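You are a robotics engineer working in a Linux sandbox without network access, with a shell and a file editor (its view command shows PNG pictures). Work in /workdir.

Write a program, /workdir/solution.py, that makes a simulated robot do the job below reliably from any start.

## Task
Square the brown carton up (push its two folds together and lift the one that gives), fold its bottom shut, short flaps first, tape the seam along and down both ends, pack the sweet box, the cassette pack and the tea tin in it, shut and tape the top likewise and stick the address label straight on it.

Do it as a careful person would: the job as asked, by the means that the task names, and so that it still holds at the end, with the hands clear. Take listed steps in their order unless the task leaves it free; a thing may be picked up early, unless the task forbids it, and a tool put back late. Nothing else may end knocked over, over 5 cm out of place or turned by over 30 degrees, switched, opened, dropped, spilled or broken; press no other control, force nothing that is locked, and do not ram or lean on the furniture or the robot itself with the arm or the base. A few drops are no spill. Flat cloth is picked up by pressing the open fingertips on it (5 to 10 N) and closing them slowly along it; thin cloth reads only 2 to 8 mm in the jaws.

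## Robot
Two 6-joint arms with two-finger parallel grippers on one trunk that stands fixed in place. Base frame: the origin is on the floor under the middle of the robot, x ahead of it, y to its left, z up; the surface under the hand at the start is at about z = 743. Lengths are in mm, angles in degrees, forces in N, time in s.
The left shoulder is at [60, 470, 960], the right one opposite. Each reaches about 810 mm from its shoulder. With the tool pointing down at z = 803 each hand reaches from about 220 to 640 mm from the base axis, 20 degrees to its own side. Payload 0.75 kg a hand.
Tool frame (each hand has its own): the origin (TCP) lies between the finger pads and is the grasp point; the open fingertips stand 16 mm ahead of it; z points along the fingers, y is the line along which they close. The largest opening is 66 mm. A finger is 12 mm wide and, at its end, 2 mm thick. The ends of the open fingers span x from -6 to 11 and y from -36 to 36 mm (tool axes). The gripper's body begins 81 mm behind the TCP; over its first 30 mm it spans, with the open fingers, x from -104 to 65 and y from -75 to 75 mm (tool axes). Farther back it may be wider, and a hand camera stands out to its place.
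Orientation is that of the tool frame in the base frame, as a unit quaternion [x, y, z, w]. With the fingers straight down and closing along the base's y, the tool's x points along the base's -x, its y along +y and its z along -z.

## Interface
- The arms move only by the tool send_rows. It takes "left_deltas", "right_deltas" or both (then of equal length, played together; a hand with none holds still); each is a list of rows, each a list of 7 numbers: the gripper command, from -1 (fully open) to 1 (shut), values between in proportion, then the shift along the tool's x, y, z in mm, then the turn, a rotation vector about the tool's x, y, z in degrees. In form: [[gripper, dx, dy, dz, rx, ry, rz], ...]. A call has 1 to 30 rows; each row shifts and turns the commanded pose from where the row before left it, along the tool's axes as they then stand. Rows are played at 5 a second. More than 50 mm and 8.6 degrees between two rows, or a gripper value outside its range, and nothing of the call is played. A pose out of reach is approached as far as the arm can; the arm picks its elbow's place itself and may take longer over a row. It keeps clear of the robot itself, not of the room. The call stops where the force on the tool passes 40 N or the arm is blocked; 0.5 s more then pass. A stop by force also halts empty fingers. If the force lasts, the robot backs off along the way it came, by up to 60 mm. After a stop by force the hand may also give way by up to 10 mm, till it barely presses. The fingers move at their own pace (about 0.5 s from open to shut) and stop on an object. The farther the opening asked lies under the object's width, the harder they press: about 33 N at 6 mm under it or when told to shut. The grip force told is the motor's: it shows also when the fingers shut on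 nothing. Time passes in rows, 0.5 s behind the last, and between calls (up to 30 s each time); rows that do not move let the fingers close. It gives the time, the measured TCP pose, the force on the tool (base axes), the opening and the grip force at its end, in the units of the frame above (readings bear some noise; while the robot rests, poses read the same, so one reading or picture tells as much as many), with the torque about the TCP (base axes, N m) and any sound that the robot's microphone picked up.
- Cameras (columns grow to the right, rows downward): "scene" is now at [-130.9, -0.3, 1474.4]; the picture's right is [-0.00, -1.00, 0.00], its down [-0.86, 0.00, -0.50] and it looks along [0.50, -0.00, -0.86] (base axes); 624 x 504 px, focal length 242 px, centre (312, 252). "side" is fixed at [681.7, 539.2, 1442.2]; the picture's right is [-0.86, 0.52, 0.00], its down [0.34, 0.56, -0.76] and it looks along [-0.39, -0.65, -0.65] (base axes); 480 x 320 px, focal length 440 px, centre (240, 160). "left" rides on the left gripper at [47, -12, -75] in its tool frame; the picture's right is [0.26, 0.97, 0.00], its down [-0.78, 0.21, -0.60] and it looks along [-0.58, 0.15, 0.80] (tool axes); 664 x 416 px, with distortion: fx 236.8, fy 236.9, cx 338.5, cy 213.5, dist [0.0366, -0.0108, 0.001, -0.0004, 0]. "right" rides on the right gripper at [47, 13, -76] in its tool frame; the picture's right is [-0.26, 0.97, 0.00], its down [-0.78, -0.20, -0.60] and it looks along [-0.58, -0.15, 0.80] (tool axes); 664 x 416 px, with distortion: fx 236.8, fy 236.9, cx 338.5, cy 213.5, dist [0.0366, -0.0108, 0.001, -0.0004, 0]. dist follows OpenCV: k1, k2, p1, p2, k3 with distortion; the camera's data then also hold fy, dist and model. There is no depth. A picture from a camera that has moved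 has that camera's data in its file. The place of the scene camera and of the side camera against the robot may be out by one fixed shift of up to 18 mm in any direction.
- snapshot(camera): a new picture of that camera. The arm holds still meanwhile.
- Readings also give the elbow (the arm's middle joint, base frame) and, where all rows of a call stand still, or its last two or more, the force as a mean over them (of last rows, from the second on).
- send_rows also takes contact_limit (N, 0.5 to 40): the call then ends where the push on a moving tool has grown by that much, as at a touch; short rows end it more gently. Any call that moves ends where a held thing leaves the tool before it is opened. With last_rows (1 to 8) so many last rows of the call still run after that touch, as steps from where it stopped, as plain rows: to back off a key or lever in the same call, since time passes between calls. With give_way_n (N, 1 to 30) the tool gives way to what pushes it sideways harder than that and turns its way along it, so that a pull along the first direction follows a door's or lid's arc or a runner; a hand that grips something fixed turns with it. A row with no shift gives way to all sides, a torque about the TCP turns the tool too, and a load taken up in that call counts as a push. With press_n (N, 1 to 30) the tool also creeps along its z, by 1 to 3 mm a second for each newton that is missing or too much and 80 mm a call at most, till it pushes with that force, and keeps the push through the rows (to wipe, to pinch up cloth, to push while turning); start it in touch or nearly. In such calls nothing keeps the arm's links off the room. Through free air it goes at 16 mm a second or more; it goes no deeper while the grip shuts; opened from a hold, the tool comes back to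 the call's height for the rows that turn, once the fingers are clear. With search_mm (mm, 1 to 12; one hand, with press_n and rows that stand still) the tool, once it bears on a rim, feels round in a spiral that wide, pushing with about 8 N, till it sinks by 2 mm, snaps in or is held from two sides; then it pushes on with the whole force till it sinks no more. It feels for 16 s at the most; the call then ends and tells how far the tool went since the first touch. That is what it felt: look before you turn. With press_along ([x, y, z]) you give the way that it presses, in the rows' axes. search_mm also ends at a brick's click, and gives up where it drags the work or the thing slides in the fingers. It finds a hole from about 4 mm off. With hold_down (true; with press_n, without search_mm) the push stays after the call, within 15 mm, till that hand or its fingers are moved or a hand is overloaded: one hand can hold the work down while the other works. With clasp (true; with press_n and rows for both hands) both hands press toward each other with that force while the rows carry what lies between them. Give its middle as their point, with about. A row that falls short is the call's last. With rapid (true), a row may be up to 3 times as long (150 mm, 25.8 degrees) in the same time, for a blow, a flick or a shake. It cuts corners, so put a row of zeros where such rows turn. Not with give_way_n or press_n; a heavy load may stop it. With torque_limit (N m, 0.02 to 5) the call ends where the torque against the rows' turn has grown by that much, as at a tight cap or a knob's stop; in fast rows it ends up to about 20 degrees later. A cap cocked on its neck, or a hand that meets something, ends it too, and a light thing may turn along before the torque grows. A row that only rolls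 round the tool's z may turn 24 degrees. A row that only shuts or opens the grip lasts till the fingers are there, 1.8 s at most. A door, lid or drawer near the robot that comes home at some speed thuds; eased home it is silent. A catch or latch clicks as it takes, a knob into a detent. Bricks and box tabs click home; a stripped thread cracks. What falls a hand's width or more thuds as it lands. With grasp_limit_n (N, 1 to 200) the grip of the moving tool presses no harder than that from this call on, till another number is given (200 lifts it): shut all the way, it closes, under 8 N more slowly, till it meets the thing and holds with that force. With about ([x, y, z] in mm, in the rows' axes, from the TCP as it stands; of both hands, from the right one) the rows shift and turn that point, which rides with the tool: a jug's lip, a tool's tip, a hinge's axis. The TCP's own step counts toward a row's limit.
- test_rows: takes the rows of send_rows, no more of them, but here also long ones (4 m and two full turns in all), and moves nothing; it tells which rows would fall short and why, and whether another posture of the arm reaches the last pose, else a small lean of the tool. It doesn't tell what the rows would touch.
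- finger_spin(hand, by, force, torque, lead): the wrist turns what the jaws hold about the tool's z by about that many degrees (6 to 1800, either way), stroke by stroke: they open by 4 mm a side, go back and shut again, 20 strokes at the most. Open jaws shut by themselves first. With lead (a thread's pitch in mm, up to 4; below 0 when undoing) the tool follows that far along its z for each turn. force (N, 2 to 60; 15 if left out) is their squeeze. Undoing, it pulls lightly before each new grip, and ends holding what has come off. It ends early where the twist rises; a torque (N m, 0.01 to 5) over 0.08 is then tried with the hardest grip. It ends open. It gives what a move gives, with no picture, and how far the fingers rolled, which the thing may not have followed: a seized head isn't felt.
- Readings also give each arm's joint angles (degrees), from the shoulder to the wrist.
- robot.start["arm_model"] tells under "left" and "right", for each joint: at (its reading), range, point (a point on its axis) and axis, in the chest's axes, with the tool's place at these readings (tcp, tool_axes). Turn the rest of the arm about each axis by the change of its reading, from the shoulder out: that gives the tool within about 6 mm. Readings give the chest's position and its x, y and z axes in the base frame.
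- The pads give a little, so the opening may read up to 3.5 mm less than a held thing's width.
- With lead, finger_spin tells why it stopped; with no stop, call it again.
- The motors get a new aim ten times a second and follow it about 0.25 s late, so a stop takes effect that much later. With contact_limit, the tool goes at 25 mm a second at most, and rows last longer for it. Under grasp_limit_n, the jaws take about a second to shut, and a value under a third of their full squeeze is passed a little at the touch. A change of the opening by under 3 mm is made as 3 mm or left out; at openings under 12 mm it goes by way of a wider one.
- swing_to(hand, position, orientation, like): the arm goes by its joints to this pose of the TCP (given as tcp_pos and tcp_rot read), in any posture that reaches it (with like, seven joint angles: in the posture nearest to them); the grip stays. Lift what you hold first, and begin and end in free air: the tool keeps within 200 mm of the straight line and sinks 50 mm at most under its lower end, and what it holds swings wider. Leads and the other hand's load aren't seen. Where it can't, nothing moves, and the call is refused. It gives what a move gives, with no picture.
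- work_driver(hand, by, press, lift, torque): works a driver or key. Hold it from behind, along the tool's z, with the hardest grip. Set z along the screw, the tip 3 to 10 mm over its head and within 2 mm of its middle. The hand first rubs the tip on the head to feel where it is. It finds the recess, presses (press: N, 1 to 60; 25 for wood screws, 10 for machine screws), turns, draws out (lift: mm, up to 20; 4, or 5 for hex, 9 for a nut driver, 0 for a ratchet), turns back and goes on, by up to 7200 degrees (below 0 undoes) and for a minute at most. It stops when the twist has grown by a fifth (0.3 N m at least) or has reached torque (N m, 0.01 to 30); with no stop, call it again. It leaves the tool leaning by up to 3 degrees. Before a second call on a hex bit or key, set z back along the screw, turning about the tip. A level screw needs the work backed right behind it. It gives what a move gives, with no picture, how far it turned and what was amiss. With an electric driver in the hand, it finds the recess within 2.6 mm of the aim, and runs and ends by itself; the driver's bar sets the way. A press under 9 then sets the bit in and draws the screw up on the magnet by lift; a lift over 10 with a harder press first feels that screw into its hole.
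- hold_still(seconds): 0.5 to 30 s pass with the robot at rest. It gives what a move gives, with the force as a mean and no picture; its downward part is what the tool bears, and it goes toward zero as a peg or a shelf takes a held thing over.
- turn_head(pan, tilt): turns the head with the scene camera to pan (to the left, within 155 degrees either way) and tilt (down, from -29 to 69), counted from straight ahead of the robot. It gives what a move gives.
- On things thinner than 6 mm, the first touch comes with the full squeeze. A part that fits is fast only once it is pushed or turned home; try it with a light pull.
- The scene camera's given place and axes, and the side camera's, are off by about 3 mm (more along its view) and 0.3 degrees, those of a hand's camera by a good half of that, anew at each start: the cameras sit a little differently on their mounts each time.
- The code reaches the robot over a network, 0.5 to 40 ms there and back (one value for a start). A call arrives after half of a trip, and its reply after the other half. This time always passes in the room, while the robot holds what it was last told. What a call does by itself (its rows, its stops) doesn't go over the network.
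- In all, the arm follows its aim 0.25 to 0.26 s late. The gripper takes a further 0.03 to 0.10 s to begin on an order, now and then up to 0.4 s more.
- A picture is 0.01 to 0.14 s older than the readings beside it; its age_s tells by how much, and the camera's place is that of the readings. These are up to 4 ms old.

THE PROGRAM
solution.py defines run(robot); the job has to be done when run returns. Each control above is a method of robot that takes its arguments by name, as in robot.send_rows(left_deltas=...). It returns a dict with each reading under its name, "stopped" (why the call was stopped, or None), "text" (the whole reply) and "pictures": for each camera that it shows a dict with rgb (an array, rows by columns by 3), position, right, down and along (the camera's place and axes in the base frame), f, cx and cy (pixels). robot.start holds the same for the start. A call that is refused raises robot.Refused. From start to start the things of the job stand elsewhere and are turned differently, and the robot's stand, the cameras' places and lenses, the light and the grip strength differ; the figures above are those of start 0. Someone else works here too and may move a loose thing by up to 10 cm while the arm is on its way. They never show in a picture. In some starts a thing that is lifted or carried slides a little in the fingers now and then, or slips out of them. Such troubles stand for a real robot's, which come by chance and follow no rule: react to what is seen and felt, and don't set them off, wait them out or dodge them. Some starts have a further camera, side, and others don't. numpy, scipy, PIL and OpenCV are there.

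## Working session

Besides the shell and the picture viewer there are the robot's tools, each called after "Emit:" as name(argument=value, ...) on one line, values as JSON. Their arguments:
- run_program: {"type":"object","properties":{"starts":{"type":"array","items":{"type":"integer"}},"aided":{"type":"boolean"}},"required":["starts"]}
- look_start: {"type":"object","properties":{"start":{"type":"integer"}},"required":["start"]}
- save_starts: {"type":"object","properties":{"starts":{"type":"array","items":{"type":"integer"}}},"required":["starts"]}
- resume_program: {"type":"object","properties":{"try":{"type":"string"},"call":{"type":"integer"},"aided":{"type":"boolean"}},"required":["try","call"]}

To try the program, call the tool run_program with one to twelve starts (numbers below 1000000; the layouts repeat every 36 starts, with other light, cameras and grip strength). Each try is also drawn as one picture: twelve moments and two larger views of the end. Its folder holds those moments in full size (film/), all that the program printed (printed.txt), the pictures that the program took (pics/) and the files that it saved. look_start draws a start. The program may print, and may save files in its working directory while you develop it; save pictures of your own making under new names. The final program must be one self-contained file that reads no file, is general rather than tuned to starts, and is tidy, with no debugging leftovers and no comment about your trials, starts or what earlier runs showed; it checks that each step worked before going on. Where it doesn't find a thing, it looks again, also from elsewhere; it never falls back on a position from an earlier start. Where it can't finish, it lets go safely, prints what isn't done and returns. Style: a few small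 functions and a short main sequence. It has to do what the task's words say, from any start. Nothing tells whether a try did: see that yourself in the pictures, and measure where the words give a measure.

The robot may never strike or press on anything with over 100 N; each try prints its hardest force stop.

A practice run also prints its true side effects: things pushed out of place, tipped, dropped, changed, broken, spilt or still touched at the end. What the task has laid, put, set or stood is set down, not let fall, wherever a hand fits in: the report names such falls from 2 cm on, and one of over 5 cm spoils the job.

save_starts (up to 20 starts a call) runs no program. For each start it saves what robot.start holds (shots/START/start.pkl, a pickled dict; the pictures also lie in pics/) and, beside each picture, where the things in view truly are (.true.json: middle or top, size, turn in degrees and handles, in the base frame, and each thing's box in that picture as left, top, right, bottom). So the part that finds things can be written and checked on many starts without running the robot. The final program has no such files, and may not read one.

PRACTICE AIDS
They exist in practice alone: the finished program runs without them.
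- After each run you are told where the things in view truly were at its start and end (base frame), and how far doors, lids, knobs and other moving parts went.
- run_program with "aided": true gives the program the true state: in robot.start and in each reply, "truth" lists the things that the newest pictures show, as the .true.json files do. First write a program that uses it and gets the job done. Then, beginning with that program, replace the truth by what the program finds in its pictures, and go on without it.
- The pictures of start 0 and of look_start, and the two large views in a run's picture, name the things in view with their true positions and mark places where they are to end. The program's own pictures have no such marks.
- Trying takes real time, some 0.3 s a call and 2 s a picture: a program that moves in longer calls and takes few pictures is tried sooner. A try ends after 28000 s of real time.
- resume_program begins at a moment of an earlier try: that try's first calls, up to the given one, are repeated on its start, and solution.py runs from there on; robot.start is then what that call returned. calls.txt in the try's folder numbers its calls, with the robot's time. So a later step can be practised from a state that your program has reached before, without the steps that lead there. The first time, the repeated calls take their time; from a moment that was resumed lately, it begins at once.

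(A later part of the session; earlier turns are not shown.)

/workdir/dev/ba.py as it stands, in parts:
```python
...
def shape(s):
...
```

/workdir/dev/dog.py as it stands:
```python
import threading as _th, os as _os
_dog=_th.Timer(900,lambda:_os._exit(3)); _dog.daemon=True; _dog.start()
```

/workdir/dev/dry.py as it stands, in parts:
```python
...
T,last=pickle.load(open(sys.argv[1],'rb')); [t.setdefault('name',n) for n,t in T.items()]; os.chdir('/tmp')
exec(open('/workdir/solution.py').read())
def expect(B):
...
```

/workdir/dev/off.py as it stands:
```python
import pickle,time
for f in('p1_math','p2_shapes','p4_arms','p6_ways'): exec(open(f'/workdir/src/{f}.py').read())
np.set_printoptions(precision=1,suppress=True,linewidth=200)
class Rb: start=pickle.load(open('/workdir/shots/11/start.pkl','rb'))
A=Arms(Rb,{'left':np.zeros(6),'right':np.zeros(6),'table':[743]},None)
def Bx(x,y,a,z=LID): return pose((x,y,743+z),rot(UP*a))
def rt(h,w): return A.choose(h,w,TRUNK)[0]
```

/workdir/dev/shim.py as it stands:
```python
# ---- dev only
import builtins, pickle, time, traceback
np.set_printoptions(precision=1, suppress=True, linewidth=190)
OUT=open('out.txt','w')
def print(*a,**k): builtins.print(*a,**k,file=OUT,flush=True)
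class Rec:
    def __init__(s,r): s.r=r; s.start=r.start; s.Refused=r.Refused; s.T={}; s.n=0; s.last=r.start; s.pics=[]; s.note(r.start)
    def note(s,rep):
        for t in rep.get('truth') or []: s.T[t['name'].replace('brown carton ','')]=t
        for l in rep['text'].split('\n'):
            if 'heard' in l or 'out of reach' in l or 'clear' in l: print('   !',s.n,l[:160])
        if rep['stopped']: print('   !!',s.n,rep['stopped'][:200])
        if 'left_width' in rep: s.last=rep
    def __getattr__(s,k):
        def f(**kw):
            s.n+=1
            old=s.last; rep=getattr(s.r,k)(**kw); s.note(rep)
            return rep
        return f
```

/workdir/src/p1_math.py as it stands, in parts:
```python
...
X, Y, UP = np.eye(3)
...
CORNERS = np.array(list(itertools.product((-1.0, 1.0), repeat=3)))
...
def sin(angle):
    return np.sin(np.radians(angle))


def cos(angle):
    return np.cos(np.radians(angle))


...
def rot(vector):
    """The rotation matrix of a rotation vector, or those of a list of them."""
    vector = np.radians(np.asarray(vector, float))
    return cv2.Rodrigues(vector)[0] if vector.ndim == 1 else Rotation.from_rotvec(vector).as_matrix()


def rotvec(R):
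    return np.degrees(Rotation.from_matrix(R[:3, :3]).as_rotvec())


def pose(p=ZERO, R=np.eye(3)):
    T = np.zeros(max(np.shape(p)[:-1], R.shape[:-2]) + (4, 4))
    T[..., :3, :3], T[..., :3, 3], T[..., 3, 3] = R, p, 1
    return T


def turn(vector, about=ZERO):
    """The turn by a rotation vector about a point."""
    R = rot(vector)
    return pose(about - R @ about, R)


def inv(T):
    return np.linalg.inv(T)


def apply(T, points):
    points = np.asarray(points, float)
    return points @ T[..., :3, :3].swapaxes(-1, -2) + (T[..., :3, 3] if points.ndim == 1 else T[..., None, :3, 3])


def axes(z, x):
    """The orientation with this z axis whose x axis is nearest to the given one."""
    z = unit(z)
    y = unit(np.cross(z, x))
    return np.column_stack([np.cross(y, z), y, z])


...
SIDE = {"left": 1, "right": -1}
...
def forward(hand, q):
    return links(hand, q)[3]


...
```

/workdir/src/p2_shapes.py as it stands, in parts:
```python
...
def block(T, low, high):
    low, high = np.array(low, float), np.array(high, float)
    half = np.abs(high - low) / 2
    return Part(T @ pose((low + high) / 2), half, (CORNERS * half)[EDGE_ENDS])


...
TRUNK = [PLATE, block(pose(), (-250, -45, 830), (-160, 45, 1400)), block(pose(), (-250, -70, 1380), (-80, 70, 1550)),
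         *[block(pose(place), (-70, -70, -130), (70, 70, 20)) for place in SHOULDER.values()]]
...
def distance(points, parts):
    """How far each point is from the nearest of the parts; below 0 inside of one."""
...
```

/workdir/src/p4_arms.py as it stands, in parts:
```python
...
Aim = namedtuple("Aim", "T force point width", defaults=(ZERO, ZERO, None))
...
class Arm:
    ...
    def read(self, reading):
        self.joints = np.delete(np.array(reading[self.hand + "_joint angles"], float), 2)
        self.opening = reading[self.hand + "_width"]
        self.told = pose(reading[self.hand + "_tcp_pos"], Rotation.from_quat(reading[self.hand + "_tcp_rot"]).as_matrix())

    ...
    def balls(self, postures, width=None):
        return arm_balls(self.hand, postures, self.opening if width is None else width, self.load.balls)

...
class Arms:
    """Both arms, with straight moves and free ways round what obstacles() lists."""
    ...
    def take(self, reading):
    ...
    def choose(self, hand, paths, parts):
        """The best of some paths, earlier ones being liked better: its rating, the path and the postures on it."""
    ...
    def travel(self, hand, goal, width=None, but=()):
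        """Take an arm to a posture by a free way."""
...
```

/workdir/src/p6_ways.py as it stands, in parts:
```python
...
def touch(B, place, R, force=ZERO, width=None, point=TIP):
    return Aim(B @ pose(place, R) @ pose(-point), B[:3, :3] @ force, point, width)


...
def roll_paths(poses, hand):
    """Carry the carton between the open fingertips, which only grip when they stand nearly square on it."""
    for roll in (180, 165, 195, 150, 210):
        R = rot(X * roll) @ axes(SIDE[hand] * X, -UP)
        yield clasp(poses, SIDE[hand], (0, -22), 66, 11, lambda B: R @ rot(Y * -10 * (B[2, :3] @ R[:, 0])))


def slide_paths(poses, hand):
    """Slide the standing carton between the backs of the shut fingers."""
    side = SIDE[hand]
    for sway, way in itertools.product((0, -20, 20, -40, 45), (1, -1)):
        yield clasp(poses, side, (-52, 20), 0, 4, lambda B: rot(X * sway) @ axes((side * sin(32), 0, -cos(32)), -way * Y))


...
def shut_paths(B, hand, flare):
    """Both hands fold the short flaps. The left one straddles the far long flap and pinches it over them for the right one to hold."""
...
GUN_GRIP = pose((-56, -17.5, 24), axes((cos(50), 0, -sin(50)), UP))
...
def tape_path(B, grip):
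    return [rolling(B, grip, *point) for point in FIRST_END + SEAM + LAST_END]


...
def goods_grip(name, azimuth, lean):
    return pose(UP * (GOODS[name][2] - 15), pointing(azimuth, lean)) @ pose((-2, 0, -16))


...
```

View /workdir/v/a.png

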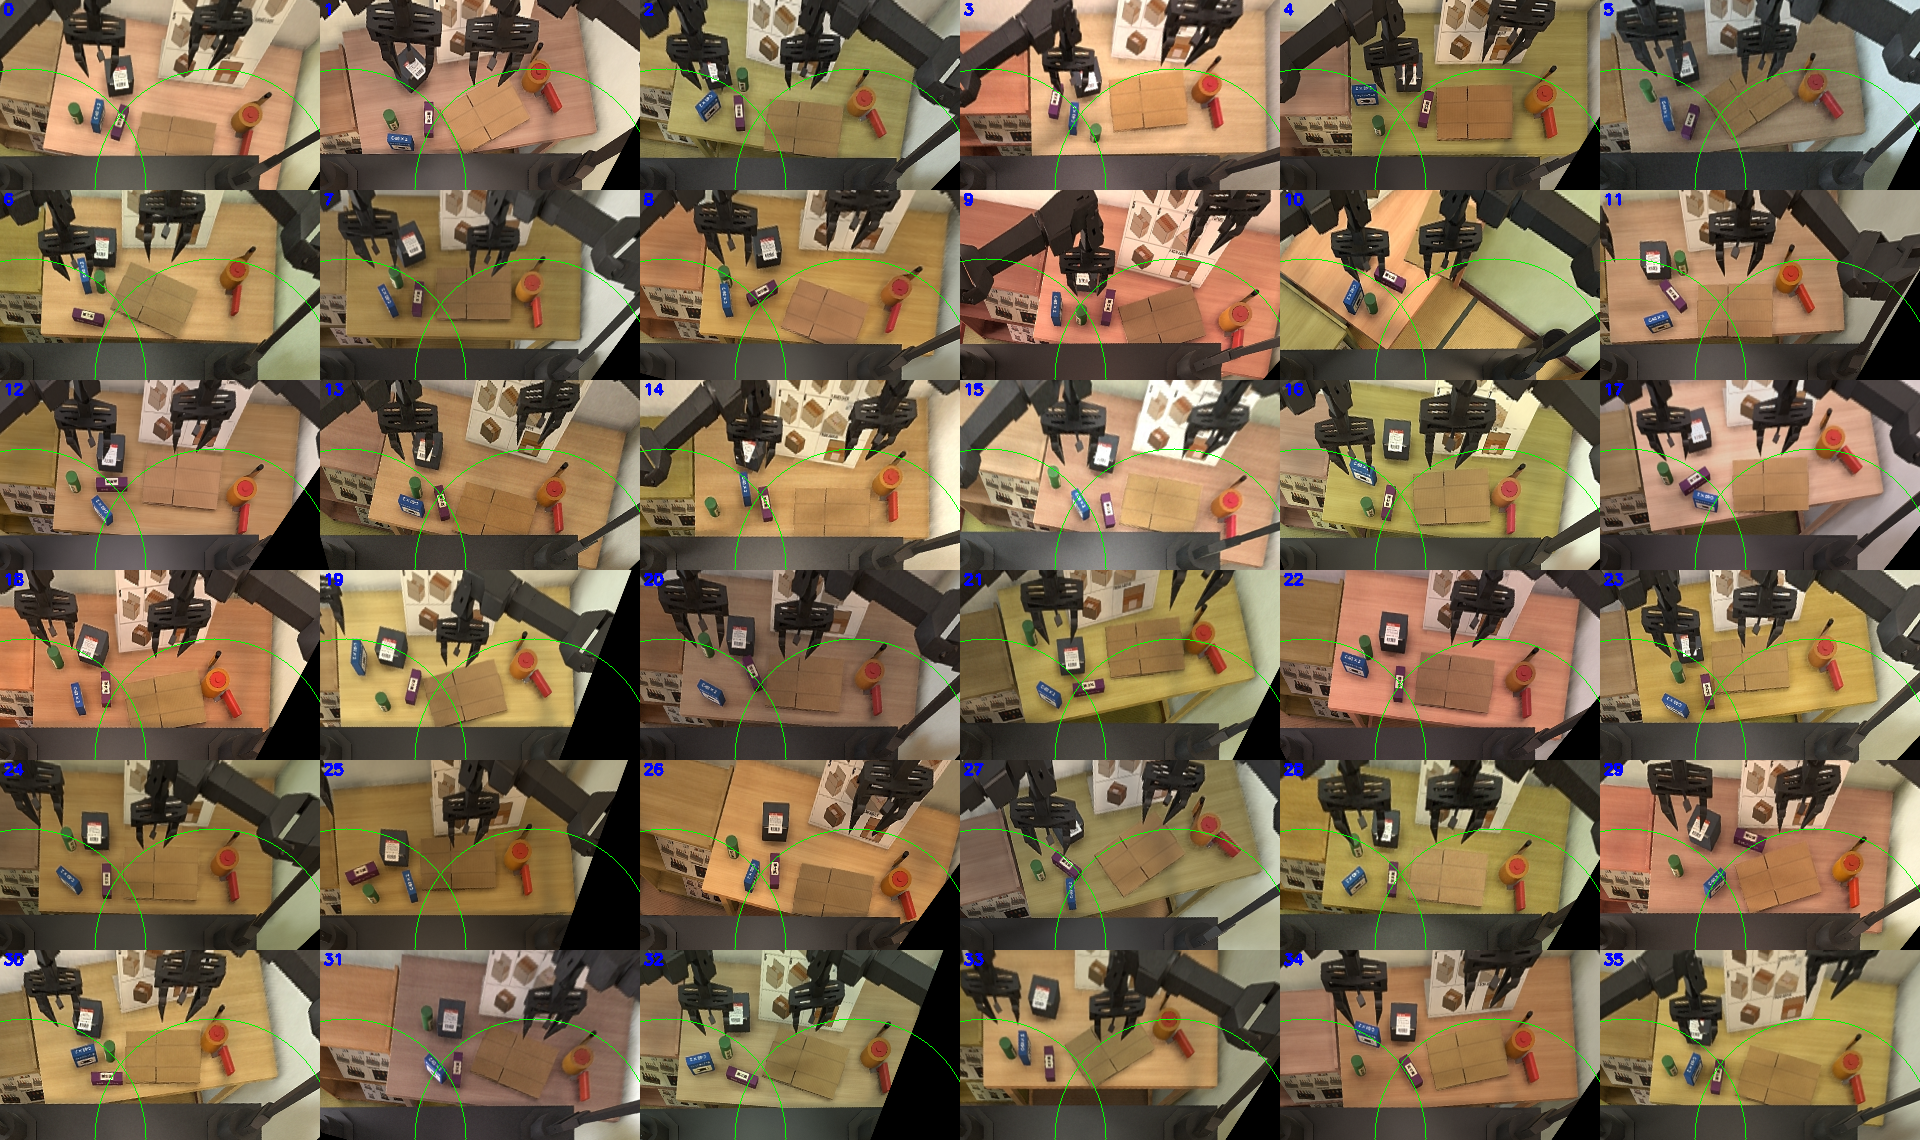

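```bash
cd /workdir && cat > dev/lay.py <<'EOF'
import json,glob
def layout(s):
    T={}
    for f in glob.glob(f'/workdir/shots/{s}/pics/*.true.json'):
        for t in json.load(open(f))['things']: T[t['name']]=t
    return T
if __name__=='__main__':
  for s in range(36):
    T=layout(s); print(s,*[f"{k}({T[n]['centre'][0]:.0f},{T[n]['centre'][1]:.0f},{T[n]['yaw']:.0f})" if n in T else k+'?' for k,n in(('C','brown carton'),('s','sweet box'),('c','cassette pack'),('t','tea tin'),('G','red tape gun'),('F','label feeder'),('L','brown carton leaflet'))])
EOF
python3 dev/lay.py; python3 -c "
from dev.lay import *
print(sorted({n for s in range(36) for n in layout(s) if 'carton' not in n}))"
```

```text
0 C(287,-198,-100) s(368,-5,-19) c(385,96,-13) t(399,199,161) G? F(562,-3,-82) L(665,-411,-97)
1 C(377,-143,-61) s(377,64,-1) c(258,194,-95) t(364,241,-156) G? F(596,146,-46) L?
2 C(364,-140,-97) s(420,98,-176) c(440,243,135) t(568,80,169) G? F(609,204,-77) L(739,-161,-107)
3 C(474,-254,-84) s(475,122,168) c(375,34,-7) t(309,-66,129) G? F(562,-26,-77) L?
4 C(428,-281,-89) s(436,-117,-12) c(489,169,93) t(345,106,-19) G? F(586,-34,-89) L?
5 C(451,-71,-57) s(362,150,-19) c(386,256,-171) t(499,345,88) G(495,-461,36) F(614,178,-72) L?
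6 C(472,-102,-114) s(343,151,77) c(528,166,12) t(500,90,-102) G? F(659,77,-94) L?
7 C(487,-89,-90) s(449,106,-6) c(425,245,27) t(538,209,133) G(465,-440,6) F(687,145,-65) L?
8 C(382,-237,-111) s(455,0,-62) c(407,166,-173) t(517,172,15) G? F(647,-22,-79) L?
9 C(302,-318,-73) s(380,-128,-10) c(360,113,176) t(334,-1,135) G? F(523,-17,-96) L(631,-397,-105)
10 C(699,-188,-24) s(540,38,63) c(439,208,154) t(412,127,121) G? F(674,187,-27) L?
11 C(380,9,-91) s(442,231,-141) c(306,297,-71) t(585,190,13) G? F(590,308,-89) L?
12 C(492,-234,-96) s(455,33,91) c(317,76,38) t(453,212,169) G? F(581,34,-96) L(745,-317,-97)
13 C(331,-193,-107) s(366,-6,13) c(339,135,70) t(427,115,69) G(372,-541,4) F(604,58,-102) L?
14 C(332,-266,-92) s(373,-13,-170) c(429,81,-171) t(347,237,58) G? F(611,60,-112) L(695,-262,-100)
15 C(369,-318,-101) s(319,-130,11) c(336,0,-149) t(465,123,87) G(309,-705,-1) F? L(684,-475,-101)
16 C(408,-167,-87) s(375,65,169) c(509,180,-112) t(345,160,25) G? F(653,23,-95) L?
17 C(461,-183,-89) s(471,109,-56) c(362,54,76) t(492,245,-9) G? F(685,100,-73) L?
18 C(324,-134,-80) s(392,78,1) c(334,205,-168) t(532,314,-45) G(387,-463,28) F(577,139,-109) L?
19 C(357,-69,-75) s(402,111,166) c(527,364,175) t(319,251,-9) G? F(566,209,-104) L(768,-67,-89)
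20 C(436,-144,-95) s(465,33,-156) c(362,226,-119) t(586,249,137) G? F(619,85,-95) L?
21 C(586,-251,-83) s(389,-47,100) c(341,137,-122) t(634,230,72) G? F(517,35,-83) L?
22 C? s(414,-7,-6) c(493,200,-109) t(574,147,122) G? F(636,18,-98) L?
23 C(501,-79,-85) s(364,54,10) c(284,200,62) t(443,190,88) G? F(570,138,-82) L?
24 C(422,-131,-92) s(373,61,0) c(364,234,50) t(560,238,-143) G? F(590,110,-92) L?
25 C(471,-12,-89) s(412,379,-68) c(334,143,17) t(302,329,2) G(456,-384,9) F(511,216,-94) L?
26 C? s(431,-60,0) c(391,48,159) t(530,141,170) G? F? L?
27 C(483,-235,-55) s(462,60,52) c(313,37,5) t(427,192,27) G? F(635,52,-60) L?
28 C(410,-155,-97) s(378,40,-5) c(358,217,132) t(526,212,23) G? F? L?
29 C(367,-205,-73) s(563,-137,71) c(342,30,-46) t(425,212,-13) G? F(594,80,-116) L(733,-293,-91)
30 C(450,-129,-90) s(336,71,90) c(433,174,106) t(453,56,-87) G? F(605,157,-99) L?
31 C? s(381,-94,-5) c(375,6,-135) t(613,44,45) G(377,-679,3) F(603,-67,-97) L(736,-426,-97)
32 C(457,-144,-109) s(356,95,-111) c(410,289,103) t(483,170,24) G? F(640,117,-90) L(714,-207,-99)
33 C(467,-90,-58) s(414,139,3) c(474,254,0) t(475,333,-92) G? F(707,158,-103) L?
34 C(453,-255,-78) s(385,-52,-149) c(549,152,73) t(403,196,-142) G? F(598,-16,-92) L?
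35 C(359,-215,-107) s(346,10,-10) c(369,123,155) t(387,235,-138) G? F(566,98,-97) L(706,-230,-80)
['address label', 'cassette pack', 'label feeder', 'red tape gun', 'sweet box', 'tea tin']
```

```bash
cd /workdir && df -h . | tail -1; du -sh runs; cat > dev/views.py <<'EOF'
import sys; sys.path.insert(0,'/workdir/dev')
exec(open('/workdir/dev/off.py').read())
from lay import layout
rng=np.random.default_rng(1)
CAM={h:pose((47,-12*s,-75),axes((-.58,.15*s,.8),(.26*s,.97,0))) for h,s in SIDE.items()}
OBS=TRUNK+[block(pose((520,0,750))@turn(Y*36),(0,-900,0),(200,300,335)),block(pose(),(0,-2000,0),(2000,2000,830))]
LM=[]
for s in(0,3,5,11,15,17,25,33):
    T=layout(s); P=[]
    for n in('sweet box','cassette pack','label feeder'):
        t=T[n]; P+=list(apply(pose(t['centre'],rot(UP*t['yaw'])),CORNERS[1::2]*t['size']/2))
    t=T['brown carton']; P+=list(apply(pose(t['centre'],rot(UP*t['yaw'])),[(u,v,5) for u in(-110,40,260) for v in(-128,0,128)]))
    LM.append(np.array(P))
def info(h,q,P):
    def px(d,P): l=apply(inv(forward(h,q+d[:6])@CAM[h]@pose(d[6:9],rot(d[9:]))),P); return l[:,:2]/l[:,2:]*237,l[:,2]
    u,z=px(np.zeros(12),P); ok=(z>50)&(abs(u[:,0])<320)&(u[:,1]>-205)&((u[:,1]<-40)|((abs(u[:,0])<60+(u[:,1]+40)*.4)&(u[:,1]<190)))
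    n=len(P); J=np.zeros((n,2,12+3*n))
    for i in range(12): J[:,:,i]=(px(np.eye(12)[i]*.01,P)[0]-u)*100
    for k in range(3):
        d=(px(np.zeros(12),P+np.eye(3)[k]*.01)[0]-u)*100
        for j in range(n): J[j,:,12+3*j+k]=d[j]
    J=J[ok].reshape(-1,J.shape[2]); return J.T@J/1.0
for h,s in SIDE.items():
    W=[]
    for p in [shut_paths(Bx(410,-110,-40),h,61),roll_paths([Bx(400,-100,-90,129),Bx(400,-100,-90,129)@turn(-X*90)],h),slide_paths([Bx(400,-100,-90),Bx(410,-110,-40)],h),[[Aim(Bx(400,150*s,0,0)@goods_grip('tea tin',-40*s,0))]]]+([[tape_path(Bx(410,-110,-40),GUN_GRIP)],[[Bx(450,-520,10,0)@GUN_GRIP]]] if s<0 else [[[touch(Bx(600,100,-90,0),(0,-66,75),axes((0,cos(28),-sin(28)),X))]]]):
        q=A.choose(h,p,TRUNK)[2]; W+=[q[0],q[len(q)//2],q[-1]]
    G=np.array([[np.r_[(forward(h,q+np.eye(6)[i]*.01)-forward(h,q))[:3,3]*100, 2*rotvec(inv(forward(h,q))@forward(h,q+np.eye(6)[i]*.01))*100] for i in range(6)] for q in W]); M=sum(g@g.T for g in G)/len(G)
    C=[]
    for _ in range(60000):
        q=np.round(rng.uniform([0,-30,50,-100,-70,-120],[85,40,140,100,110,120])/5)*5
        T=forward(h,q)
        if abs(q[4])<30 or T[2,2]>-.3 or not 860<T[2,3]<1080 or s*T[1,3]<-120: continue
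        hit=T[:3,3]+T[:3,2]*(743-T[2,3])/T[2,2]
        if not(250<hit[0]<600 and -400<hit[1]<300): continue
        m,r=A[h].balls([q],66)
        if (distance(m,OBS)-r).min()<35: continue
        C.append((q,[info(h,q,P) for P in LM]))
        if len(C)==300: break
    prior=np.diag(np.r_[[1/9]*6,[1/4]*3,[25]*3,[1/400]*63]); sel=[]
    def cost(I): return np.mean([np.trace(np.linalg.inv(prior+sum(C[i][1][k] for i in I))[:6,:6]@M) for k in range(len(LM))])**.5
    for k in range(9): sel.append(min((i for i in range(len(C)) if i not in sel),key=lambda i:cost(sel+[i]))); print(h,k,round(cost(sel),2),end=' | ')
    Q=[C[i][0] for i in sel]; park=np.array([-10,-35,125,0,70,0])
    D=np.array([[np.abs((a-b)*[10,10,8,4,6,4]).max()+300*(a[4]*b[4]<0) for a in Q+[park]] for b in Q+[park]])
    best=min(itertools.permutations(range(9)),key=lambda p:sum(D[a,b] for a,b in zip((9,)+p,p+(9,)))); print()
    for i in best: print(Q[i].astype(int).tolist(),forward(h,Q[i])[:3,3].round(),forward(h,Q[i])[:3,2])
EOF
OMP_NUM_THREADS=1 timeout 500 python3 dev/views.py
```

```text
/dev/vda        252G  2.5G   79G   4% /
883M	runsTraceback (most recent call last):
  File "/workdir/dev/views.py", line 11, in <module>
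    t=T[n]; P+=list(apply(pose(t['centre'],rot(UP*t['yaw'])),CORNERS[1::2]*t['size']/2))
      ~^^^
KeyError: 'label feeder'
```

```bash
cd /workdir && sed -i 's/(0,3,5,11,15,17,25,33)/(0,3,5,11,14,17,25,33)/' dev/views.py; OMP_NUM_THREADS=1 timeout 500 python3 dev/views.py
```

```text
left 0 19.98 | left 1 8.39 | left 2 5.35 | left 3 4.65 | left 4 4.21 | left 5 4.03 | left 6 3.93 | left 7 3.87 | left 8 3.84 | 
[0, -15, 115, 40, 80, -60] [ 344.  344. 1059.] [ 0.  -0.6 -0.8]
[5, 5, 140, 75, 65, -40] [312. 272. 912.] [-0.  -0.9 -0.5]
[45, 35, 65, 0, 70, -120] [450.  80. 922.] [ 0.1 -0.1 -1. ]
[50, 10, 100, 15, 30, -20] [376.  53. 993.] [ 0.3 -0.6 -0.8]
[70, -15, 125, -20, 45, -5] [225. 158. 990.] [ 0.4 -0.3 -0.9]
[75, -5, 140, -100, 30, 100] [253. 128. 942.] [ 0.7 -0.5 -0.6]
[50, 15, 135, -45, -45, 20] [268.  67. 902.] [ 0.1 -0.9 -0.4]
[10, -15, 140, -100, -45, -90] [359. 276. 992.] [ 0.4 -0.8 -0.5]
[0, 5, 115, 50, 55, 90] [452. 345. 955.] [ 0.2 -0.6 -0.7]
right 0 19.01 | right 1 7.23 | right 2 4.82 | right 3 4.04 | right 4 3.71 | right 5 3.52 | right 6 3.43 | right 7 3.37 | right 8 3.32 | 
[5, -15, 135, 75, 60, 40] [ 349. -277. 1027.] [ 0.2  0.9 -0.4]
[0, -25, 125, 40, 60, 115] [ 358. -359. 1057.] [ 0.4  0.6 -0.7]
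[25, 20, 90, 45, 70, 45] [ 421. -155.  971.] [-0.2  0.6 -0.7]
[60, 40, 65, -20, 55, 40] [408.  21. 895.] [ 0.4  0.2 -0.9]
[70, 5, 105, -20, 40, 105] [262. -43. 985.] [ 0.4  0.4 -0.8]
[85, -5, 110, -40, 45, 60] [ 188.  -48. 1045.] [ 0.5  0.5 -0.7]
[70, -5, 140, -60, 50, 35] [ 281. -250.  907.] [ 0.7 -0.1 -0.7]
[75, -20, 135, -45, 50, -95] [ 241. -212.  983.] [ 0.6  0.2 -0.8]
[30, 20, 120, -90, -60, 110] [ 334. -112.  915.] [-0.2  0.9 -0.4]
```

```bash
cd /workdir && cat > dev/e_survey.py <<'EOF'
PARK=np.array([-10,-35,125,0,70,0.])
SURVEY=np.array([[0,-5,105,0,80,0],[0,-15,115,40,80,-60],[5,0,135,75,65,40],[25,15,90,45,70,90],[50,30,70,0,65,-100],[70,0,110,-20,40,-10],[75,-10,138,-70,45,60],[45,10,130,-70,-50,30],[10,-15,140,-100,-45,-90.]])
def run(robot):
    R=Rec(robot); S={'left':np.zeros(6),'right':np.zeros(6),'table':[743]}
    OBS=TRUNK+[block(pose((520,0,750))@turn(Y*36),(0,-900,0),(200,300,335)),block(pose(),(0,-2000,0),(2000,2000,830))]
    A=Arms(R,S,lambda *b:OBS); L=[]
    def snap(c):
        rep=R.snapshot(camera=c); p=dict(rep['pictures'][c]); p['rgb']=cv2.imencode('.png',p['rgb'])[1]
        L.append((c,p,{h:A[h].joints for h in SIDE},{h:A[h].opening for h in SIDE}))
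    try:
        A.take(R.turn_head(pan=-10,tilt=52))
        for h in SIDE: A.travel(h,PARK,66)
        snap('scene')
        for h in SIDE:
            for q in SURVEY: A.travel(h,q); snap(h)
            A.travel(h,PARK)
        snap('scene')
    except Exception: print(traceback.format_exc()[-300:])
    pickle.dump((L,R.T),open('log.pkl','wb'))
EOF
cat src/p1_math.py dev/dog.py src/p2_shapes.py src/p4_arms.py dev/shim.py dev/e_survey.py > solution.py
cat > /tmp/d.py <<'EOF'
import os,pickle; os.chdir('/tmp')
src=open('/workdir/solution.py').read().replace("A=Arms(","global A; A=Arms(")
exec(src)
for s in range(36):
  st=pickle.load(open(f'/workdir/shots/{s}/start.pkl','rb'))
  class Fake:
    Refused=KeyError; start=dict(st,text='',stopped=None); n=0; rows=0
    def __getattr__(s,k):
        def f(**kw):
            r=dict(s.start); Fake.n+=1
            for h in SIDE:
                Fake.rows+=len(kw.get(h+'_deltas',[]))
                a=A[h]; P=forward(h,a.meant); r.update({h+'_joint angles':np.insert(a.meant,2,0),h+'_width':a.width,h+'_tcp_pos':P[:3,3],h+'_tcp_rot':Rotation.from_matrix(P[:3,:3]).as_quat()})
            return r
        return f
  run(Fake()); builtins.print(s,Fake.n,Fake.rows,end=' | ')
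builtins.print(open('out.txt').read())
EOF
timeout 300 python3 /tmp/d.py
```

```text
0 55 382 | 1 53 386 | 2 55 386 | 3 55 386 | 4 53 379 | 5 53 382 | 6 53 382 | 7 55 383 | 8 55 384 | 9 53 378 | 10 53 382 | 11 55 382 | 12 55 383 | 13 55 381 | 14 53 380 | 15 55 381 | 16 55 388 | 17 55 383 | 18 53 379 | 19 53 378 | 20 55 386 | 21 55 382 | 22 53 373 | 23 53 382 | 24 53 379 | 25 53 375 | 26 53 372 | 27 55 384 | 28 53 386 | 29 55 383 | 30 53 380 | 31 55 374 | 32 55 383 | 33 55 382 | 34 55 383 | 35 53 378 | 
```

```bash
cd /workdir && sed -i "s/    pickle.dump((L,R.T),open('log.pkl','wb'))/&\n    R.turn_head(pan=150,tilt=0)/" dev/e_survey.py && cat src/p1_math.py dev/dog.py src/p2_shapes.py src/p4_arms.py dev/shim.py dev/e_survey.py > solution.py; tail -2 solution.py
```

```text
    pickle.dump((L,R.T),open('log.pkl','wb'))
    R.turn_head(pan=150,tilt=0)
```

Emit:
run_program(starts=[0,1,2,3,4,5,6,7,8,9,10,11], aided=true)

```text
start 0: the program ran to its end; ended at 101 s after 56 calls; force stops 0; side effects: none; picture: runs/075_start0/film.png
truly, at the start (base frame, mm): brown carton middle [287.0, -198.0, 744.0], turned -100.0 degrees; sweet box middle [368.0, -5.0, 761.0], turned -19.0 degrees; brown carton inside top [241.0, -189.0, 821.0], turned -100.0 degrees; cassette pack middle [385.0, 96.0, 778.0], turned -13.0 degrees; tea tin middle [399.0, 199.0, 778.0], turned 161.0 degrees; address label middle [524.0, -9.0, 818.0], turned -82.0 degrees; brown carton front top flap middle [377.0, -214.0, 744.0], turned to 0.0 degrees (shut 90.0, open 0.0); brown carton left top flap middle [380.0, -179.0, 751.0], turned to 0.0 degrees (shut 90.0, open 0.0); brown carton back top flap middle [350.0, -361.0, 754.0], turned to 0.0 degrees (shut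 90.0, open 0.0); brown carton left wall middle [294.0, -163.0, 751.0], turned to 2.0 degrees (shut 90.0, open 0.0); brown carton back wall middle [260.0, -345.0, 754.0], turned to 178.0 degrees (shut 90.0, open 0.0); label feeder middle [562.0, -3.0, 780.0], turned -82.0 degrees; brown carton left bottom flap middle [208.0, -147.0, 751.0], turned to 0.0 degrees (shut 90.0, open 0.0); brown carton front bottom flap middle [198.0, -181.0, 744.0], turned to 0.0 degrees (shut 90.0, open 0.0); brown carton back bottom flap middle [171.0, -329.0, 754.0], turned to 0.0 degrees (shut 90.0, open 0.0); brown carton leaflet middle [665.0, -411.0, 875.0], turned -97.0 degrees
truly, at the end (base frame, mm): brown carton middle [287.0, -198.0, 744.0], turned -100.0 degrees; sweet box middle [368.0, -5.0, 761.0], turned -19.0 degrees; brown carton inside top [241.0, -189.0, 821.0], turned -100.0 degrees; cassette pack middle [385.0, 96.0, 778.0], turned -13.0 degrees; tea tin middle [399.0, 199.0, 778.0], turned 161.0 degrees; address label middle [524.0, -9.0, 818.0], turned -82.0 degrees; red tape gun middle [341.0, -601.0, 772.0], turned -13.0 degrees; brown carton back top flap middle [350.0, -361.0, 754.0], turned to 0.0 degrees (shut 90.0, open 0.0); brown carton back wall middle [260.0, -345.0, 754.0], turned to 178.0 degrees (shut 90.0, open 0.0); brown carton back bottom flap middle [171.0, -329.0, 754.0], turned to 0.0 degrees (shut 90.0, open 0.0); brown carton front top flap middle [377.0, -214.0, 744.0], turned to 0.0 degrees (shut 90.0, open 0.0); brown carton leaflet middle [665.0, -411.0, 875.0], turned -97.0 degrees; brown carton left top flap middle [380.0, -179.0, 751.0], turned to 0.0 degrees (shut 90.0, open 0.0)
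truly, parts that move: brown carton front top flap turns from 90 (shut) to 0 (open) degrees: 0 at the start, 0 to 0 on the way, 0 at the end; brown carton left top flap turns from 90 (shut) to 0 (open) degrees: 0 at the start, 0 to 0 on the way, 0 at the end; brown carton back top flap turns from 90 (shut) to 0 (open) degrees: 0 at the start, 0 to 0 on the way, 0 at the end; brown carton left wall turns from 90 (shut) to 0 (open) degrees: 2 at the start, 2 to 2 on the way, 2 at the end; brown carton back wall turns from 90 (shut) to 0 (open) degrees: 178 at the start, 178 to 178 on the way, 178 at the end; brown carton left bottom flap turns from 90 (shut) to 0 (open) degrees: 0 at the start, 0 to 0 on the way, 0 at the end; brown carton front bottom flap turns from 90 (shut) to 0 (open) degrees: 0 at the start, 0 to 0 on the way, 0 at the end; brown carton back bottom flap turns from 90 (shut) to 0 (open) degrees: 0 at the start, 0 to 0 on the way, 0 at the end

start 1: the program ran to its end; ended at 103 s after 54 calls; force stops 0; side effects: none; picture: runs/075_start1/film.png
truly, at the start (base frame, mm): brown carton middle [377.0, -143.0, 743.0], turned -61.0 degrees; sweet box middle [377.0, 64.0, 759.0], turned -1.0 degrees; brown carton inside top [336.0, -165.0, 820.0], turned -61.0 degrees; cassette pack middle [258.0, 194.0, 776.0], turned -95.0 degrees; tea tin middle [364.0, 241.0, 776.0], turned -156.0 degrees; address label middle [569.0, 120.0, 816.0], turned -46.0 degrees; brown carton left bottom flap middle [283.0, -154.0, 750.0], turned to 0.0 degrees (shut 90.0, open 0.0); brown carton left wall middle [360.0, -112.0, 750.0], turned to 2.0 degrees (shut 90.0, open 0.0); brown carton front bottom flap middle [297.0, -187.0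, 743.0], turned to 0.0 degrees (shut 90.0, open 0.0); brown carton left top flap middle [437.0, -70.0, 750.0], turned to 0.0 degrees (shut 90.0, open 0.0); brown carton front top flap middle [457.0, -99.0, 743.0], turned to 0.0 degrees (shut 90.0, open 0.0); brown carton back bottom flap middle [369.0, -318.0, 752.0], turned to 0.0 degrees (shut 90.0, open 0.0); brown carton back wall middle [449.0, -274.0, 752.0], turned to 178.0 degrees (shut 90.0, open 0.0); brown carton back top flap middle [529.0, -230.0, 752.0], turned to 0.0 degrees (shut 90.0, open 0.0); label feeder middle [596.0, 146.0, 779.0], turned -46.0 degrees
truly, at the end (base frame, mm): brown carton middle [377.0, -143.0, 743.0], turned -61.0 degrees; sweet box middle [377.0, 64.0, 759.0], turned -1.0 degrees; brown carton inside top [336.0, -165.0, 820.0], turned -61.0 degrees; cassette pack middle [258.0, 194.0, 776.0], turned -95.0 degrees; tea tin middle [364.0, 241.0, 776.0], turned -156.0 degrees; address label middle [569.0, 120.0, 816.0], turned -46.0 degrees; brown carton back bottom flap middle [369.0, -318.0, 752.0], turned to 0.0 degrees (shut 90.0, open 0.0); red tape gun middle [542.0, -469.0, 770.0], turned 26.0 degrees; brown carton back wall middle [449.0, -274.0, 752.0], turned to 178.0 degrees (shut 90.0, open 0.0)
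truly, parts that move: brown carton left bottom flap turns from 90 (shut) to 0 (open) degrees: 0 at the start, 0 to 0 on the way, 0 at the end; brown carton left wall turns from 90 (shut) to 0 (open) degrees: 2 at the start, 2 to 2 on the way, 2 at the end; brown carton front bottom flap turns from 90 (shut) to 0 (open) degrees: 0 at the start, 0 to 0 on the way, 0 at the end; brown carton left top flap turns from 90 (shut) to 0 (open) degrees: 0 at the start, 0 to 0 on the way, 0 at the end; brown carton front top flap turns from 90 (shut) to 0 (open) degrees: 0 at the start, 0 to 0 on the way, 0 at the end; brown carton back bottom flap turns from 90 (shut) to 0 (open) degrees: 0 at the start, 0 to 0 on the way, 0 at the end; brown carton back wall turns from 90 (shut) to 0 (open) degrees: 178 at the start, 178 to 178 on the way, 178 at the end; brown carton back top flap turns from 90 (shut) to 0 (open) degrees: 0 at the start, 0 to 0 on the way, 0 at the end

start 2: the program ran to its end; ended at 102 s after 56 calls; force stops 0; side effects: none; picture: runs/075_start2/film.png
truly, at the start (base frame, mm): brown carton middle [364.0, -140.0, 750.0], turned -97.0 degrees; sweet box middle [420.0, 98.0, 766.0], turned -176.0 degrees; brown carton inside top [317.0, -134.0, 827.0], turned -97.0 degrees; cassette pack middle [440.0, 243.0, 783.0], turned 135.0 degrees; tea tin middle [568.0, 80.0, 783.0], turned 169.0 degrees; address label middle [572.0, 196.0, 823.0], turned -77.0 degrees; brown carton left wall middle [368.0, -105.0, 757.0], turned to 2.0 degrees (shut 90.0, open 0.0); brown carton left bottom flap middle [282.0, -94.0, 757.0], turned to 0.0 degrees (shut 90.0, open 0.0); brown carton front bottom flap middle [273.0, -128.0,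 750.0], turned to 0.0 degrees (shut 90.0, open 0.0); brown carton left top flap middle [455.0, -116.0, 757.0], turned to 0.0 degrees (shut 90.0, open 0.0); brown carton front top flap middle [454.0, -151.0, 750.0], turned to 0.0 degrees (shut 90.0, open 0.0); brown carton back wall middle [345.0, -288.0, 759.0], turned to 178.0 degrees (shut 90.0, open 0.0); brown carton back bottom flap middle [254.0, -277.0, 759.0], turned to 0.0 degrees (shut 90.0, open 0.0); brown carton back top flap middle [435.0, -300.0, 759.0], turned to 0.0 degrees (shut 90.0, open 0.0); label feeder middle [609.0, 204.0, 786.0], turned -77.0 degrees; brown carton leaflet middle [739.0, -161.0, 881.0], turned -107.0 degrees
truly, at the end (base frame, mm): brown carton middle [364.0, -140.0, 750.0], turned -97.0 degrees; sweet box middle [420.0, 98.0, 766.0], turned -176.0 degrees; brown carton inside top [317.0, -134.0, 827.0], turned -97.0 degrees; cassette pack middle [440.0, 243.0, 783.0], turned 135.0 degrees; tea tin middle [568.0, 80.0, 783.0], turned 169.0 degrees; address label middle [572.0, 196.0, 823.0], turned -77.0 degrees; red tape gun middle [437.0, -507.0, 777.0], turned 25.0 degrees; brown carton right wall middle [340.0, -323.0, 753.0], turned to 2.0 degrees (shut 90.0, open 0.0); brown carton right top flap middle [427.0, -334.0, 753.0], turned to -0.0 degrees (shut 90.0, open 0.0); brown carton back wall middle [345.0, -288.0, 759.0], turned to 178.0 degrees (shut 90.0, open 0.0); brown carton back bottom flap middle [254.0, -277.0, 759.0], turned to 0.0 degrees (shut 90.0, open 0.0); brown carton back top flap middle [435.0, -300.0, 759.0], turned to 0.0 degrees (shut 90.0, open 0.0)
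truly, parts that move: brown carton left wall turns from 90 (shut) to 0 (open) degrees: 2 at the start, 2 to 2 on the way, 2 at the end; brown carton left bottom flap turns from 90 (shut) to 0 (open) degrees: 0 at the start, 0 to 0 on the way, 0 at the end; brown carton front bottom flap turns from 90 (shut) to 0 (open) degrees: 0 at the start, 0 to 0 on the way, 0 at the end; brown carton left top flap turns from 90 (shut) to 0 (open) degrees: 0 at the start, 0 to 0 on the way, 0 at the end; brown carton front top flap turns from 90 (shut) to 0 (open) degrees: 0 at the start, 0 to 0 on the way, 0 at the end; brown carton back wall turns from 90 (shut) to 0 (open) degrees: 178 at the start, 178 to 178 on the way, 178 at the end; brown carton back bottom flap turns from 90 (shut) to 0 (open) degrees: 0 at the start, 0 to 0 on the way, 0 at the end; brown carton back top flap turns from 90 (shut) to 0 (open) degrees: 0 at the start, 0 to 0 on the way, 0 at the end

start 3: the program ran to its end; ended at 103 s after 56 calls; force stops 0; side effects: none; picture: runs/075_start3/film.png
truly, at the start (base frame, mm): brown carton middle [474.0, -254.0, 742.0], turned -84.0 degrees; sweet box middle [475.0, 122.0, 758.0], turned 168.0 degrees; brown carton inside top [427.0, -259.0, 819.0], turned -84.0 degrees; cassette pack middle [375.0, 34.0, 775.0], turned -7.0 degrees; tea tin middle [309.0, -66.0, 775.0], turned 129.0 degrees; address label middle [525.0, -34.0, 815.0], turned -77.0 degrees; label feeder middle [562.0, -26.0, 778.0], turned -77.0 degrees; brown carton left bottom flap middle [384.0, -228.0, 748.0], turned to 0.0 degrees (shut 90.0, open 0.0); brown carton front bottom flap middle [383.0, -263.0, 742.0], turned to 0.0 degrees (shut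 90.0, open 0.0); brown carton left wall middle [471.0, -219.0, 748.0], turned to 2.0 degrees (shut 90.0, open 0.0); brown carton back bottom flap middle [398.0, -413.0, 751.0], turned to 0.0 degrees (shut 90.0, open 0.0); brown carton left top flap middle [558.0, -211.0, 748.0], turned to 0.0 degrees (shut 90.0, open 0.0); brown carton back wall middle [489.0, -404.0, 751.0], turned to 178.0 degrees (shut 90.0, open 0.0); brown carton front top flap middle [565.0, -245.0, 742.0], turned to 0.0 degrees (shut 90.0, open 0.0); brown carton back top flap middle [580.0, -395.0, 751.0], turned to 0.0 degrees (shut 90.0, open 0.0)
truly, at the end (base frame, mm): brown carton middle [474.0, -254.0, 742.0], turned -84.0 degrees; sweet box middle [475.0, 122.0, 758.0], turned 168.0 degrees; brown carton inside top [427.0, -259.0, 819.0], turned -84.0 degrees; cassette pack middle [375.0, 34.0, 775.0], turned -7.0 degrees; tea tin middle [309.0, -66.0, 775.0], turned 129.0 degrees; address label middle [525.0, -34.0, 815.0], turned -77.0 degrees; brown carton back bottom flap middle [398.0, -413.0, 751.0], turned to 0.0 degrees (shut 90.0, open 0.0); red tape gun middle [493.0, -612.0, 769.0], turned 11.0 degrees; brown carton back wall middle [489.0, -404.0, 751.0], turned to 178.0 degrees (shut 90.0, open 0.0); brown carton front bottom flap middle [383.0, -263.0, 742.0], turned to 0.0 degrees (shut 90.0, open 0.0); brown carton left bottom flap middle [384.0, -228.0, 748.0], turned to 0.0 degrees (shut 90.0, open 0.0); brown carton back top flap middle [580.0, -395.0, 751.0], turned to 0.0 degrees (shut 90.0, open 0.0)
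truly, parts that move: brown carton left bottom flap turns from 90 (shut) to 0 (open) degrees: 0 at the start, 0 to 0 on the way, 0 at the end; brown carton front bottom flap turns from 90 (shut) to 0 (open) degrees: 0 at the start, 0 to 0 on the way, 0 at the end; brown carton left wall turns from 90 (shut) to 0 (open) degrees: 2 at the start, 2 to 2 on the way, 2 at the end; brown carton back bottom flap turns from 90 (shut) to 0 (open) degrees: 0 at the start, 0 to 0 on the way, 0 at the end; brown carton left top flap turns from 90 (shut) to 0 (open) degrees: 0 at the start, 0 to 0 on the way, 0 at the end; brown carton back wall turns from 90 (shut) to 0 (open) degrees: 178 at the start, 178 to 178 on the way, 178 at the end; brown carton front top flap turns from 90 (shut) to 0 (open) degrees: 0 at the start, 0 to 0 on the way, 0 at the end; brown carton back top flap turns from 90 (shut) to 0 (open) degrees: 0 at the start, 0 to 0 on the way, 0 at the end

start 4: the program ran to its end; ended at 102 s after 54 calls; force stops 0; side effects: none; picture: runs/075_start4/film.png
truly, at the start (base frame, mm): brown carton middle [428.0, -281.0, 748.0], turned -89.0 degrees; sweet box middle [436.0, -117.0, 764.0], turned -12.0 degrees; brown carton inside top [381.0, -281.0, 825.0], turned -89.0 degrees; cassette pack middle [489.0, 169.0, 781.0], turned 93.0 degrees; tea tin middle [345.0, 106.0, 781.0], turned -19.0 degrees; address label middle [548.0, -34.0, 821.0], turned -89.0 degrees; brown carton left wall middle [428.0, -246.0, 755.0], turned to 2.0 degrees (shut 90.0, open 0.0); brown carton left bottom flap middle [340.0, -247.0, 755.0], turned to 0.0 degrees (shut 90.0, open 0.0); brown carton front bottom flap middle [337.0, -282.0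, 748.0], turned to 0.0 degrees (shut 90.0, open 0.0); brown carton left top flap middle [515.0, -244.0, 755.0], turned to 0.0 degrees (shut 90.0, open 0.0); brown carton front top flap middle [519.0, -280.0, 748.0], turned to 0.0 degrees (shut 90.0, open 0.0); brown carton back wall middle [430.0, -431.0, 757.0], turned to 178.0 degrees (shut 90.0, open 0.0); brown carton back bottom flap middle [339.0, -432.0, 757.0], turned to 0.0 degrees (shut 90.0, open 0.0); label feeder middle [586.0, -34.0, 784.0], turned -89.0 degrees; brown carton right wall middle [431.0, -466.0, 751.0], turned to 2.0 degrees (shut 90.0, open 0.0); brown carton back top flap middle [522.0, -429.0, 757.0], turned to 0.0 degrees (shut 90.0, open 0.0)
truly, at the end (base frame, mm): sweet box middle [436.0, -117.0, 764.0], turned -12.0 degrees; brown carton inside top [381.0, -281.0, 825.0], turned -89.0 degrees; cassette pack middle [489.0, 169.0, 781.0], turned 93.0 degrees; tea tin middle [345.0, 106.0, 781.0], turned -19.0 degrees; address label middle [548.0, -34.0, 821.0], turned -89.0 degrees; brown carton right bottom flap middle [343.0, -467.0, 751.0], turned to -0.0 degrees (shut 90.0, open 0.0); brown carton back bottom flap middle [339.0, -432.0, 757.0], turned to 0.0 degrees (shut 90.0, open 0.0); brown carton right wall middle [431.0, -466.0, 751.0], turned to 2.0 degrees (shut 90.0, open 0.0); brown carton back wall middle [430.0, -431.0, 757.0], turned to 178.0 degrees (shut 90.0, open 0.0); red tape gun middle [448.0, -672.0, 775.0], turned 11.0 degrees; brown carton back top flap middle [522.0, -429.0, 757.0], turned to 0.0 degrees (shut 90.0, open 0.0); brown carton front bottom flap middle [337.0, -282.0, 748.0], turned to 0.0 degrees (shut 90.0, open 0.0); brown carton left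 bottom flap middle [340.0, -247.0, 755.0], turned to 0.0 degrees (shut 90.0, open 0.0); brown carton left wall middle [428.0, -246.0, 755.0], turned to 2.0 degrees (shut 90.0, open 0.0); brown carton front top flap middle [519.0, -280.0, 748.0], turned to 0.0 degrees (shut 90.0, open 0.0)
truly, parts that move: brown carton left wall turns from 90 (shut) to 0 (open) degrees: 2 at the start, 2 to 2 on the way, 2 at the end; brown carton left bottom flap turns from 90 (shut) to 0 (open) degrees: 0 at the start, 0 to 0 on the way, 0 at the end; brown carton front bottom flap turns from 90 (shut) to 0 (open) degrees: 0 at the start, 0 to 0 on the way, 0 at the end; brown carton left top flap turns from 90 (shut) to 0 (open) degrees: 0 at the start, 0 to 0 on the way, 0 at the end; brown carton front top flap turns from 90 (shut) to 0 (open) degrees: 0 at the start, 0 to 0 on the way, 0 at the end; brown carton back wall turns from 90 (shut) to 0 (open) degrees: 178 at the start, 178 to 178 on the way, 178 at the end; brown carton back bottom flap turns from 90 (shut) to 0 (open) degrees: 0 at the start, 0 to 0 on the way, 0 at the end; brown carton right wall turns from 90 (shut) to 0 (open) degrees: 2 at the start, 2 to 2 on the way, 2 at the end

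start 5: the program ran to its end; ended at 100 s after 54 calls; force stops 0; side effects: none; picture: runs/075_start5/film.png
truly, at the start (base frame, mm): brown carton middle [451.0, -71.0, 735.0], turned -57.0 degrees; sweet box middle [362.0, 150.0, 751.0], turned -19.0 degrees; brown carton inside top [411.0, -97.0, 812.0], turned -57.0 degrees; cassette pack middle [386.0, 256.0, 768.0], turned -171.0 degrees; tea tin middle [499.0, 345.0, 768.0], turned 88.0 degrees; address label middle [578.0, 166.0, 808.0], turned -72.0 degrees; brown carton left bottom flap middle [359.0, -89.0, 741.0], turned to 0.0 degrees (shut 90.0, open 0.0); brown carton front bottom flap middle [374.0, -121.0, 735.0], turned to 0.0 degrees (shut 90.0, open 0.0); brown carton left wall middle [432.0, -41.0, 741.0], turned to 2.0 degrees (shut 90.0, open 0.0); brown carton back bottom flap middle [456.0, -246.0, 744.0], turned to 0.0 degrees (shut 90.0, open 0.0); brown carton left top flap middle [505.0, 6.0, 741.0], turned to 0.0 degrees (shut 90.0, open 0.0); brown carton back wall middle [533.0, -196.0, 744.0], turned to 178.0 degrees (shut 90.0, open 0.0); brown carton front top flap middle [527.0, -21.0, 735.0], turned to 0.0 degrees (shut 90.0, open 0.0); brown carton back top flap middle [609.0, -146.0, 744.0], turned to 0.0 degrees (shut 90.0, open 0.0); label feeder middle [614.0, 178.0, 771.0], turned -72.0 degrees; red tape gun middle [495.0, -461.0, 762.0], turned 36.0 degrees
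truly, at the end (base frame, mm): brown carton middle [451.0, -71.0, 735.0], turned -57.0 degrees; sweet box middle [362.0, 150.0, 751.0], turned -19.0 degrees; brown carton inside top [411.0, -97.0, 812.0], turned -57.0 degrees; cassette pack middle [386.0, 256.0, 768.0], turned -171.0 degrees; tea tin middle [499.0, 345.0, 768.0], turned 88.0 degrees; address label middle [578.0, 166.0, 808.0], turned -72.0 degrees; red tape gun middle [495.0, -461.0, 762.0], turned 36.0 degrees; brown carton right bottom flap middle [479.0, -274.0, 737.0], turned to -0.0 degrees (shut 90.0, open 0.0); brown carton back bottom flap middle [456.0, -246.0, 744.0], turned to 0.0 degrees (shut 90.0, open 0.0)
truly, parts that move: brown carton left bottom flap turns from 90 (shut) to 0 (open) degrees: 0 at the start, 0 to 0 on the way, 0 at the end; brown carton front bottom flap turns from 90 (shut) to 0 (open) degrees: 0 at the start, 0 to 0 on the way, 0 at the end; brown carton left wall turns from 90 (shut) to 0 (open) degrees: 2 at the start, 2 to 2 on the way, 2 at the end; brown carton back bottom flap turns from 90 (shut) to 0 (open) degrees: 0 at the start, 0 to 0 on the way, 0 at the end; brown carton left top flap turns from 90 (shut) to 0 (open) degrees: 0 at the start, 0 to 0 on the way, 0 at the end; brown carton back wall turns from 90 (shut) to 0 (open) degrees: 178 at the start, 178 to 178 on the way, 178 at the end; brown carton front top flap turns from 90 (shut) to 0 (open) degrees: 0 at the start, 0 to 0 on the way, 0 at the end; brown carton back top flap turns from 90 (shut) to 0 (open) degrees: 0 at the start, 0 to 0 on the way, 0 at the end

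start 6: the program ran to its end; ended at 101 s after 54 calls; force stops 0; side effects: none; picture: runs/075_start6/film.png
truly, at the start (base frame, mm): brown carton middle [472.0, -102.0, 735.0], turned -114.0 degrees; sweet box middle [343.0, 151.0, 751.0], turned 77.0 degrees; brown carton inside top [429.0, -83.0, 811.0], turned -114.0 degrees; cassette pack middle [528.0, 166.0, 768.0], turned 12.0 degrees; tea tin middle [500.0, 90.0, 768.0], turned -102.0 degrees; address label middle [621.0, 80.0, 808.0], turned -94.0 degrees; brown carton back bottom flap middle [328.0, -203.0, 744.0], turned to 0.0 degrees (shut 90.0, open 0.0); brown carton left bottom flap middle [406.0, -35.0, 741.0], turned to 0.0 degrees (shut 90.0, open 0.0); brown carton front bottom flap middle [389.0, -65.0, 735.0], turned to 0.0 degrees (shut 90.0, open 0.0); brown carton back wall middle [411.0, -240.0, 744.0], turned to 178.0 degrees (shut 90.0, open 0.0); brown carton left wall middle [486.0, -70.0, 741.0], turned to 2.0 degrees (shut 90.0, open 0.0); brown carton back top flap middle [495.0, -276.0, 744.0], turned to 0.0 degrees (shut 90.0, open 0.0); brown carton front top flap middle [556.0, -139.0, 735.0], turned to 0.0 degrees (shut 90.0, open 0.0); brown carton left top flap middle [566.0, -106.0, 741.0], turned to 0.0 degrees (shut 90.0, open 0.0); label feeder middle [659.0, 77.0, 770.0], turned -94.0 degrees
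truly, at the end (base frame, mm): brown carton middle [472.0, -102.0, 735.0], turned -114.0 degrees; sweet box middle [343.0, 151.0, 751.0], turned 77.0 degrees; brown carton inside top [429.0, -83.0, 811.0], turned -114.0 degrees; cassette pack middle [528.0, 166.0, 768.0], turned 12.0 degrees; tea tin middle [500.0, 90.0, 768.0], turned -102.0 degrees; address label middle [621.0, 80.0, 808.0], turned -94.0 degrees; red tape gun middle [508.0, -558.0, 762.0], turned -7.0 degrees; brown carton right wall middle [397.0, -272.0, 737.0], turned to 2.0 degrees (shut 90.0, open 0.0); brown carton right top flap middle [477.0, -307.0, 737.0], turned to -0.0 degrees (shut 90.0, open 0.0); brown carton back wall middle [411.0, -240.0, 744.0], turned to 178.0 degrees (shut 90.0, open 0.0); brown carton back top flap middle [495.0, -276.0, 744.0], turned to 0.0 degrees (shut 90.0, open 0.0); brown carton back bottom flap middle [328.0, -203.0, 744.0], turned to 0.0 degrees (shut 90.0, open 0.0)
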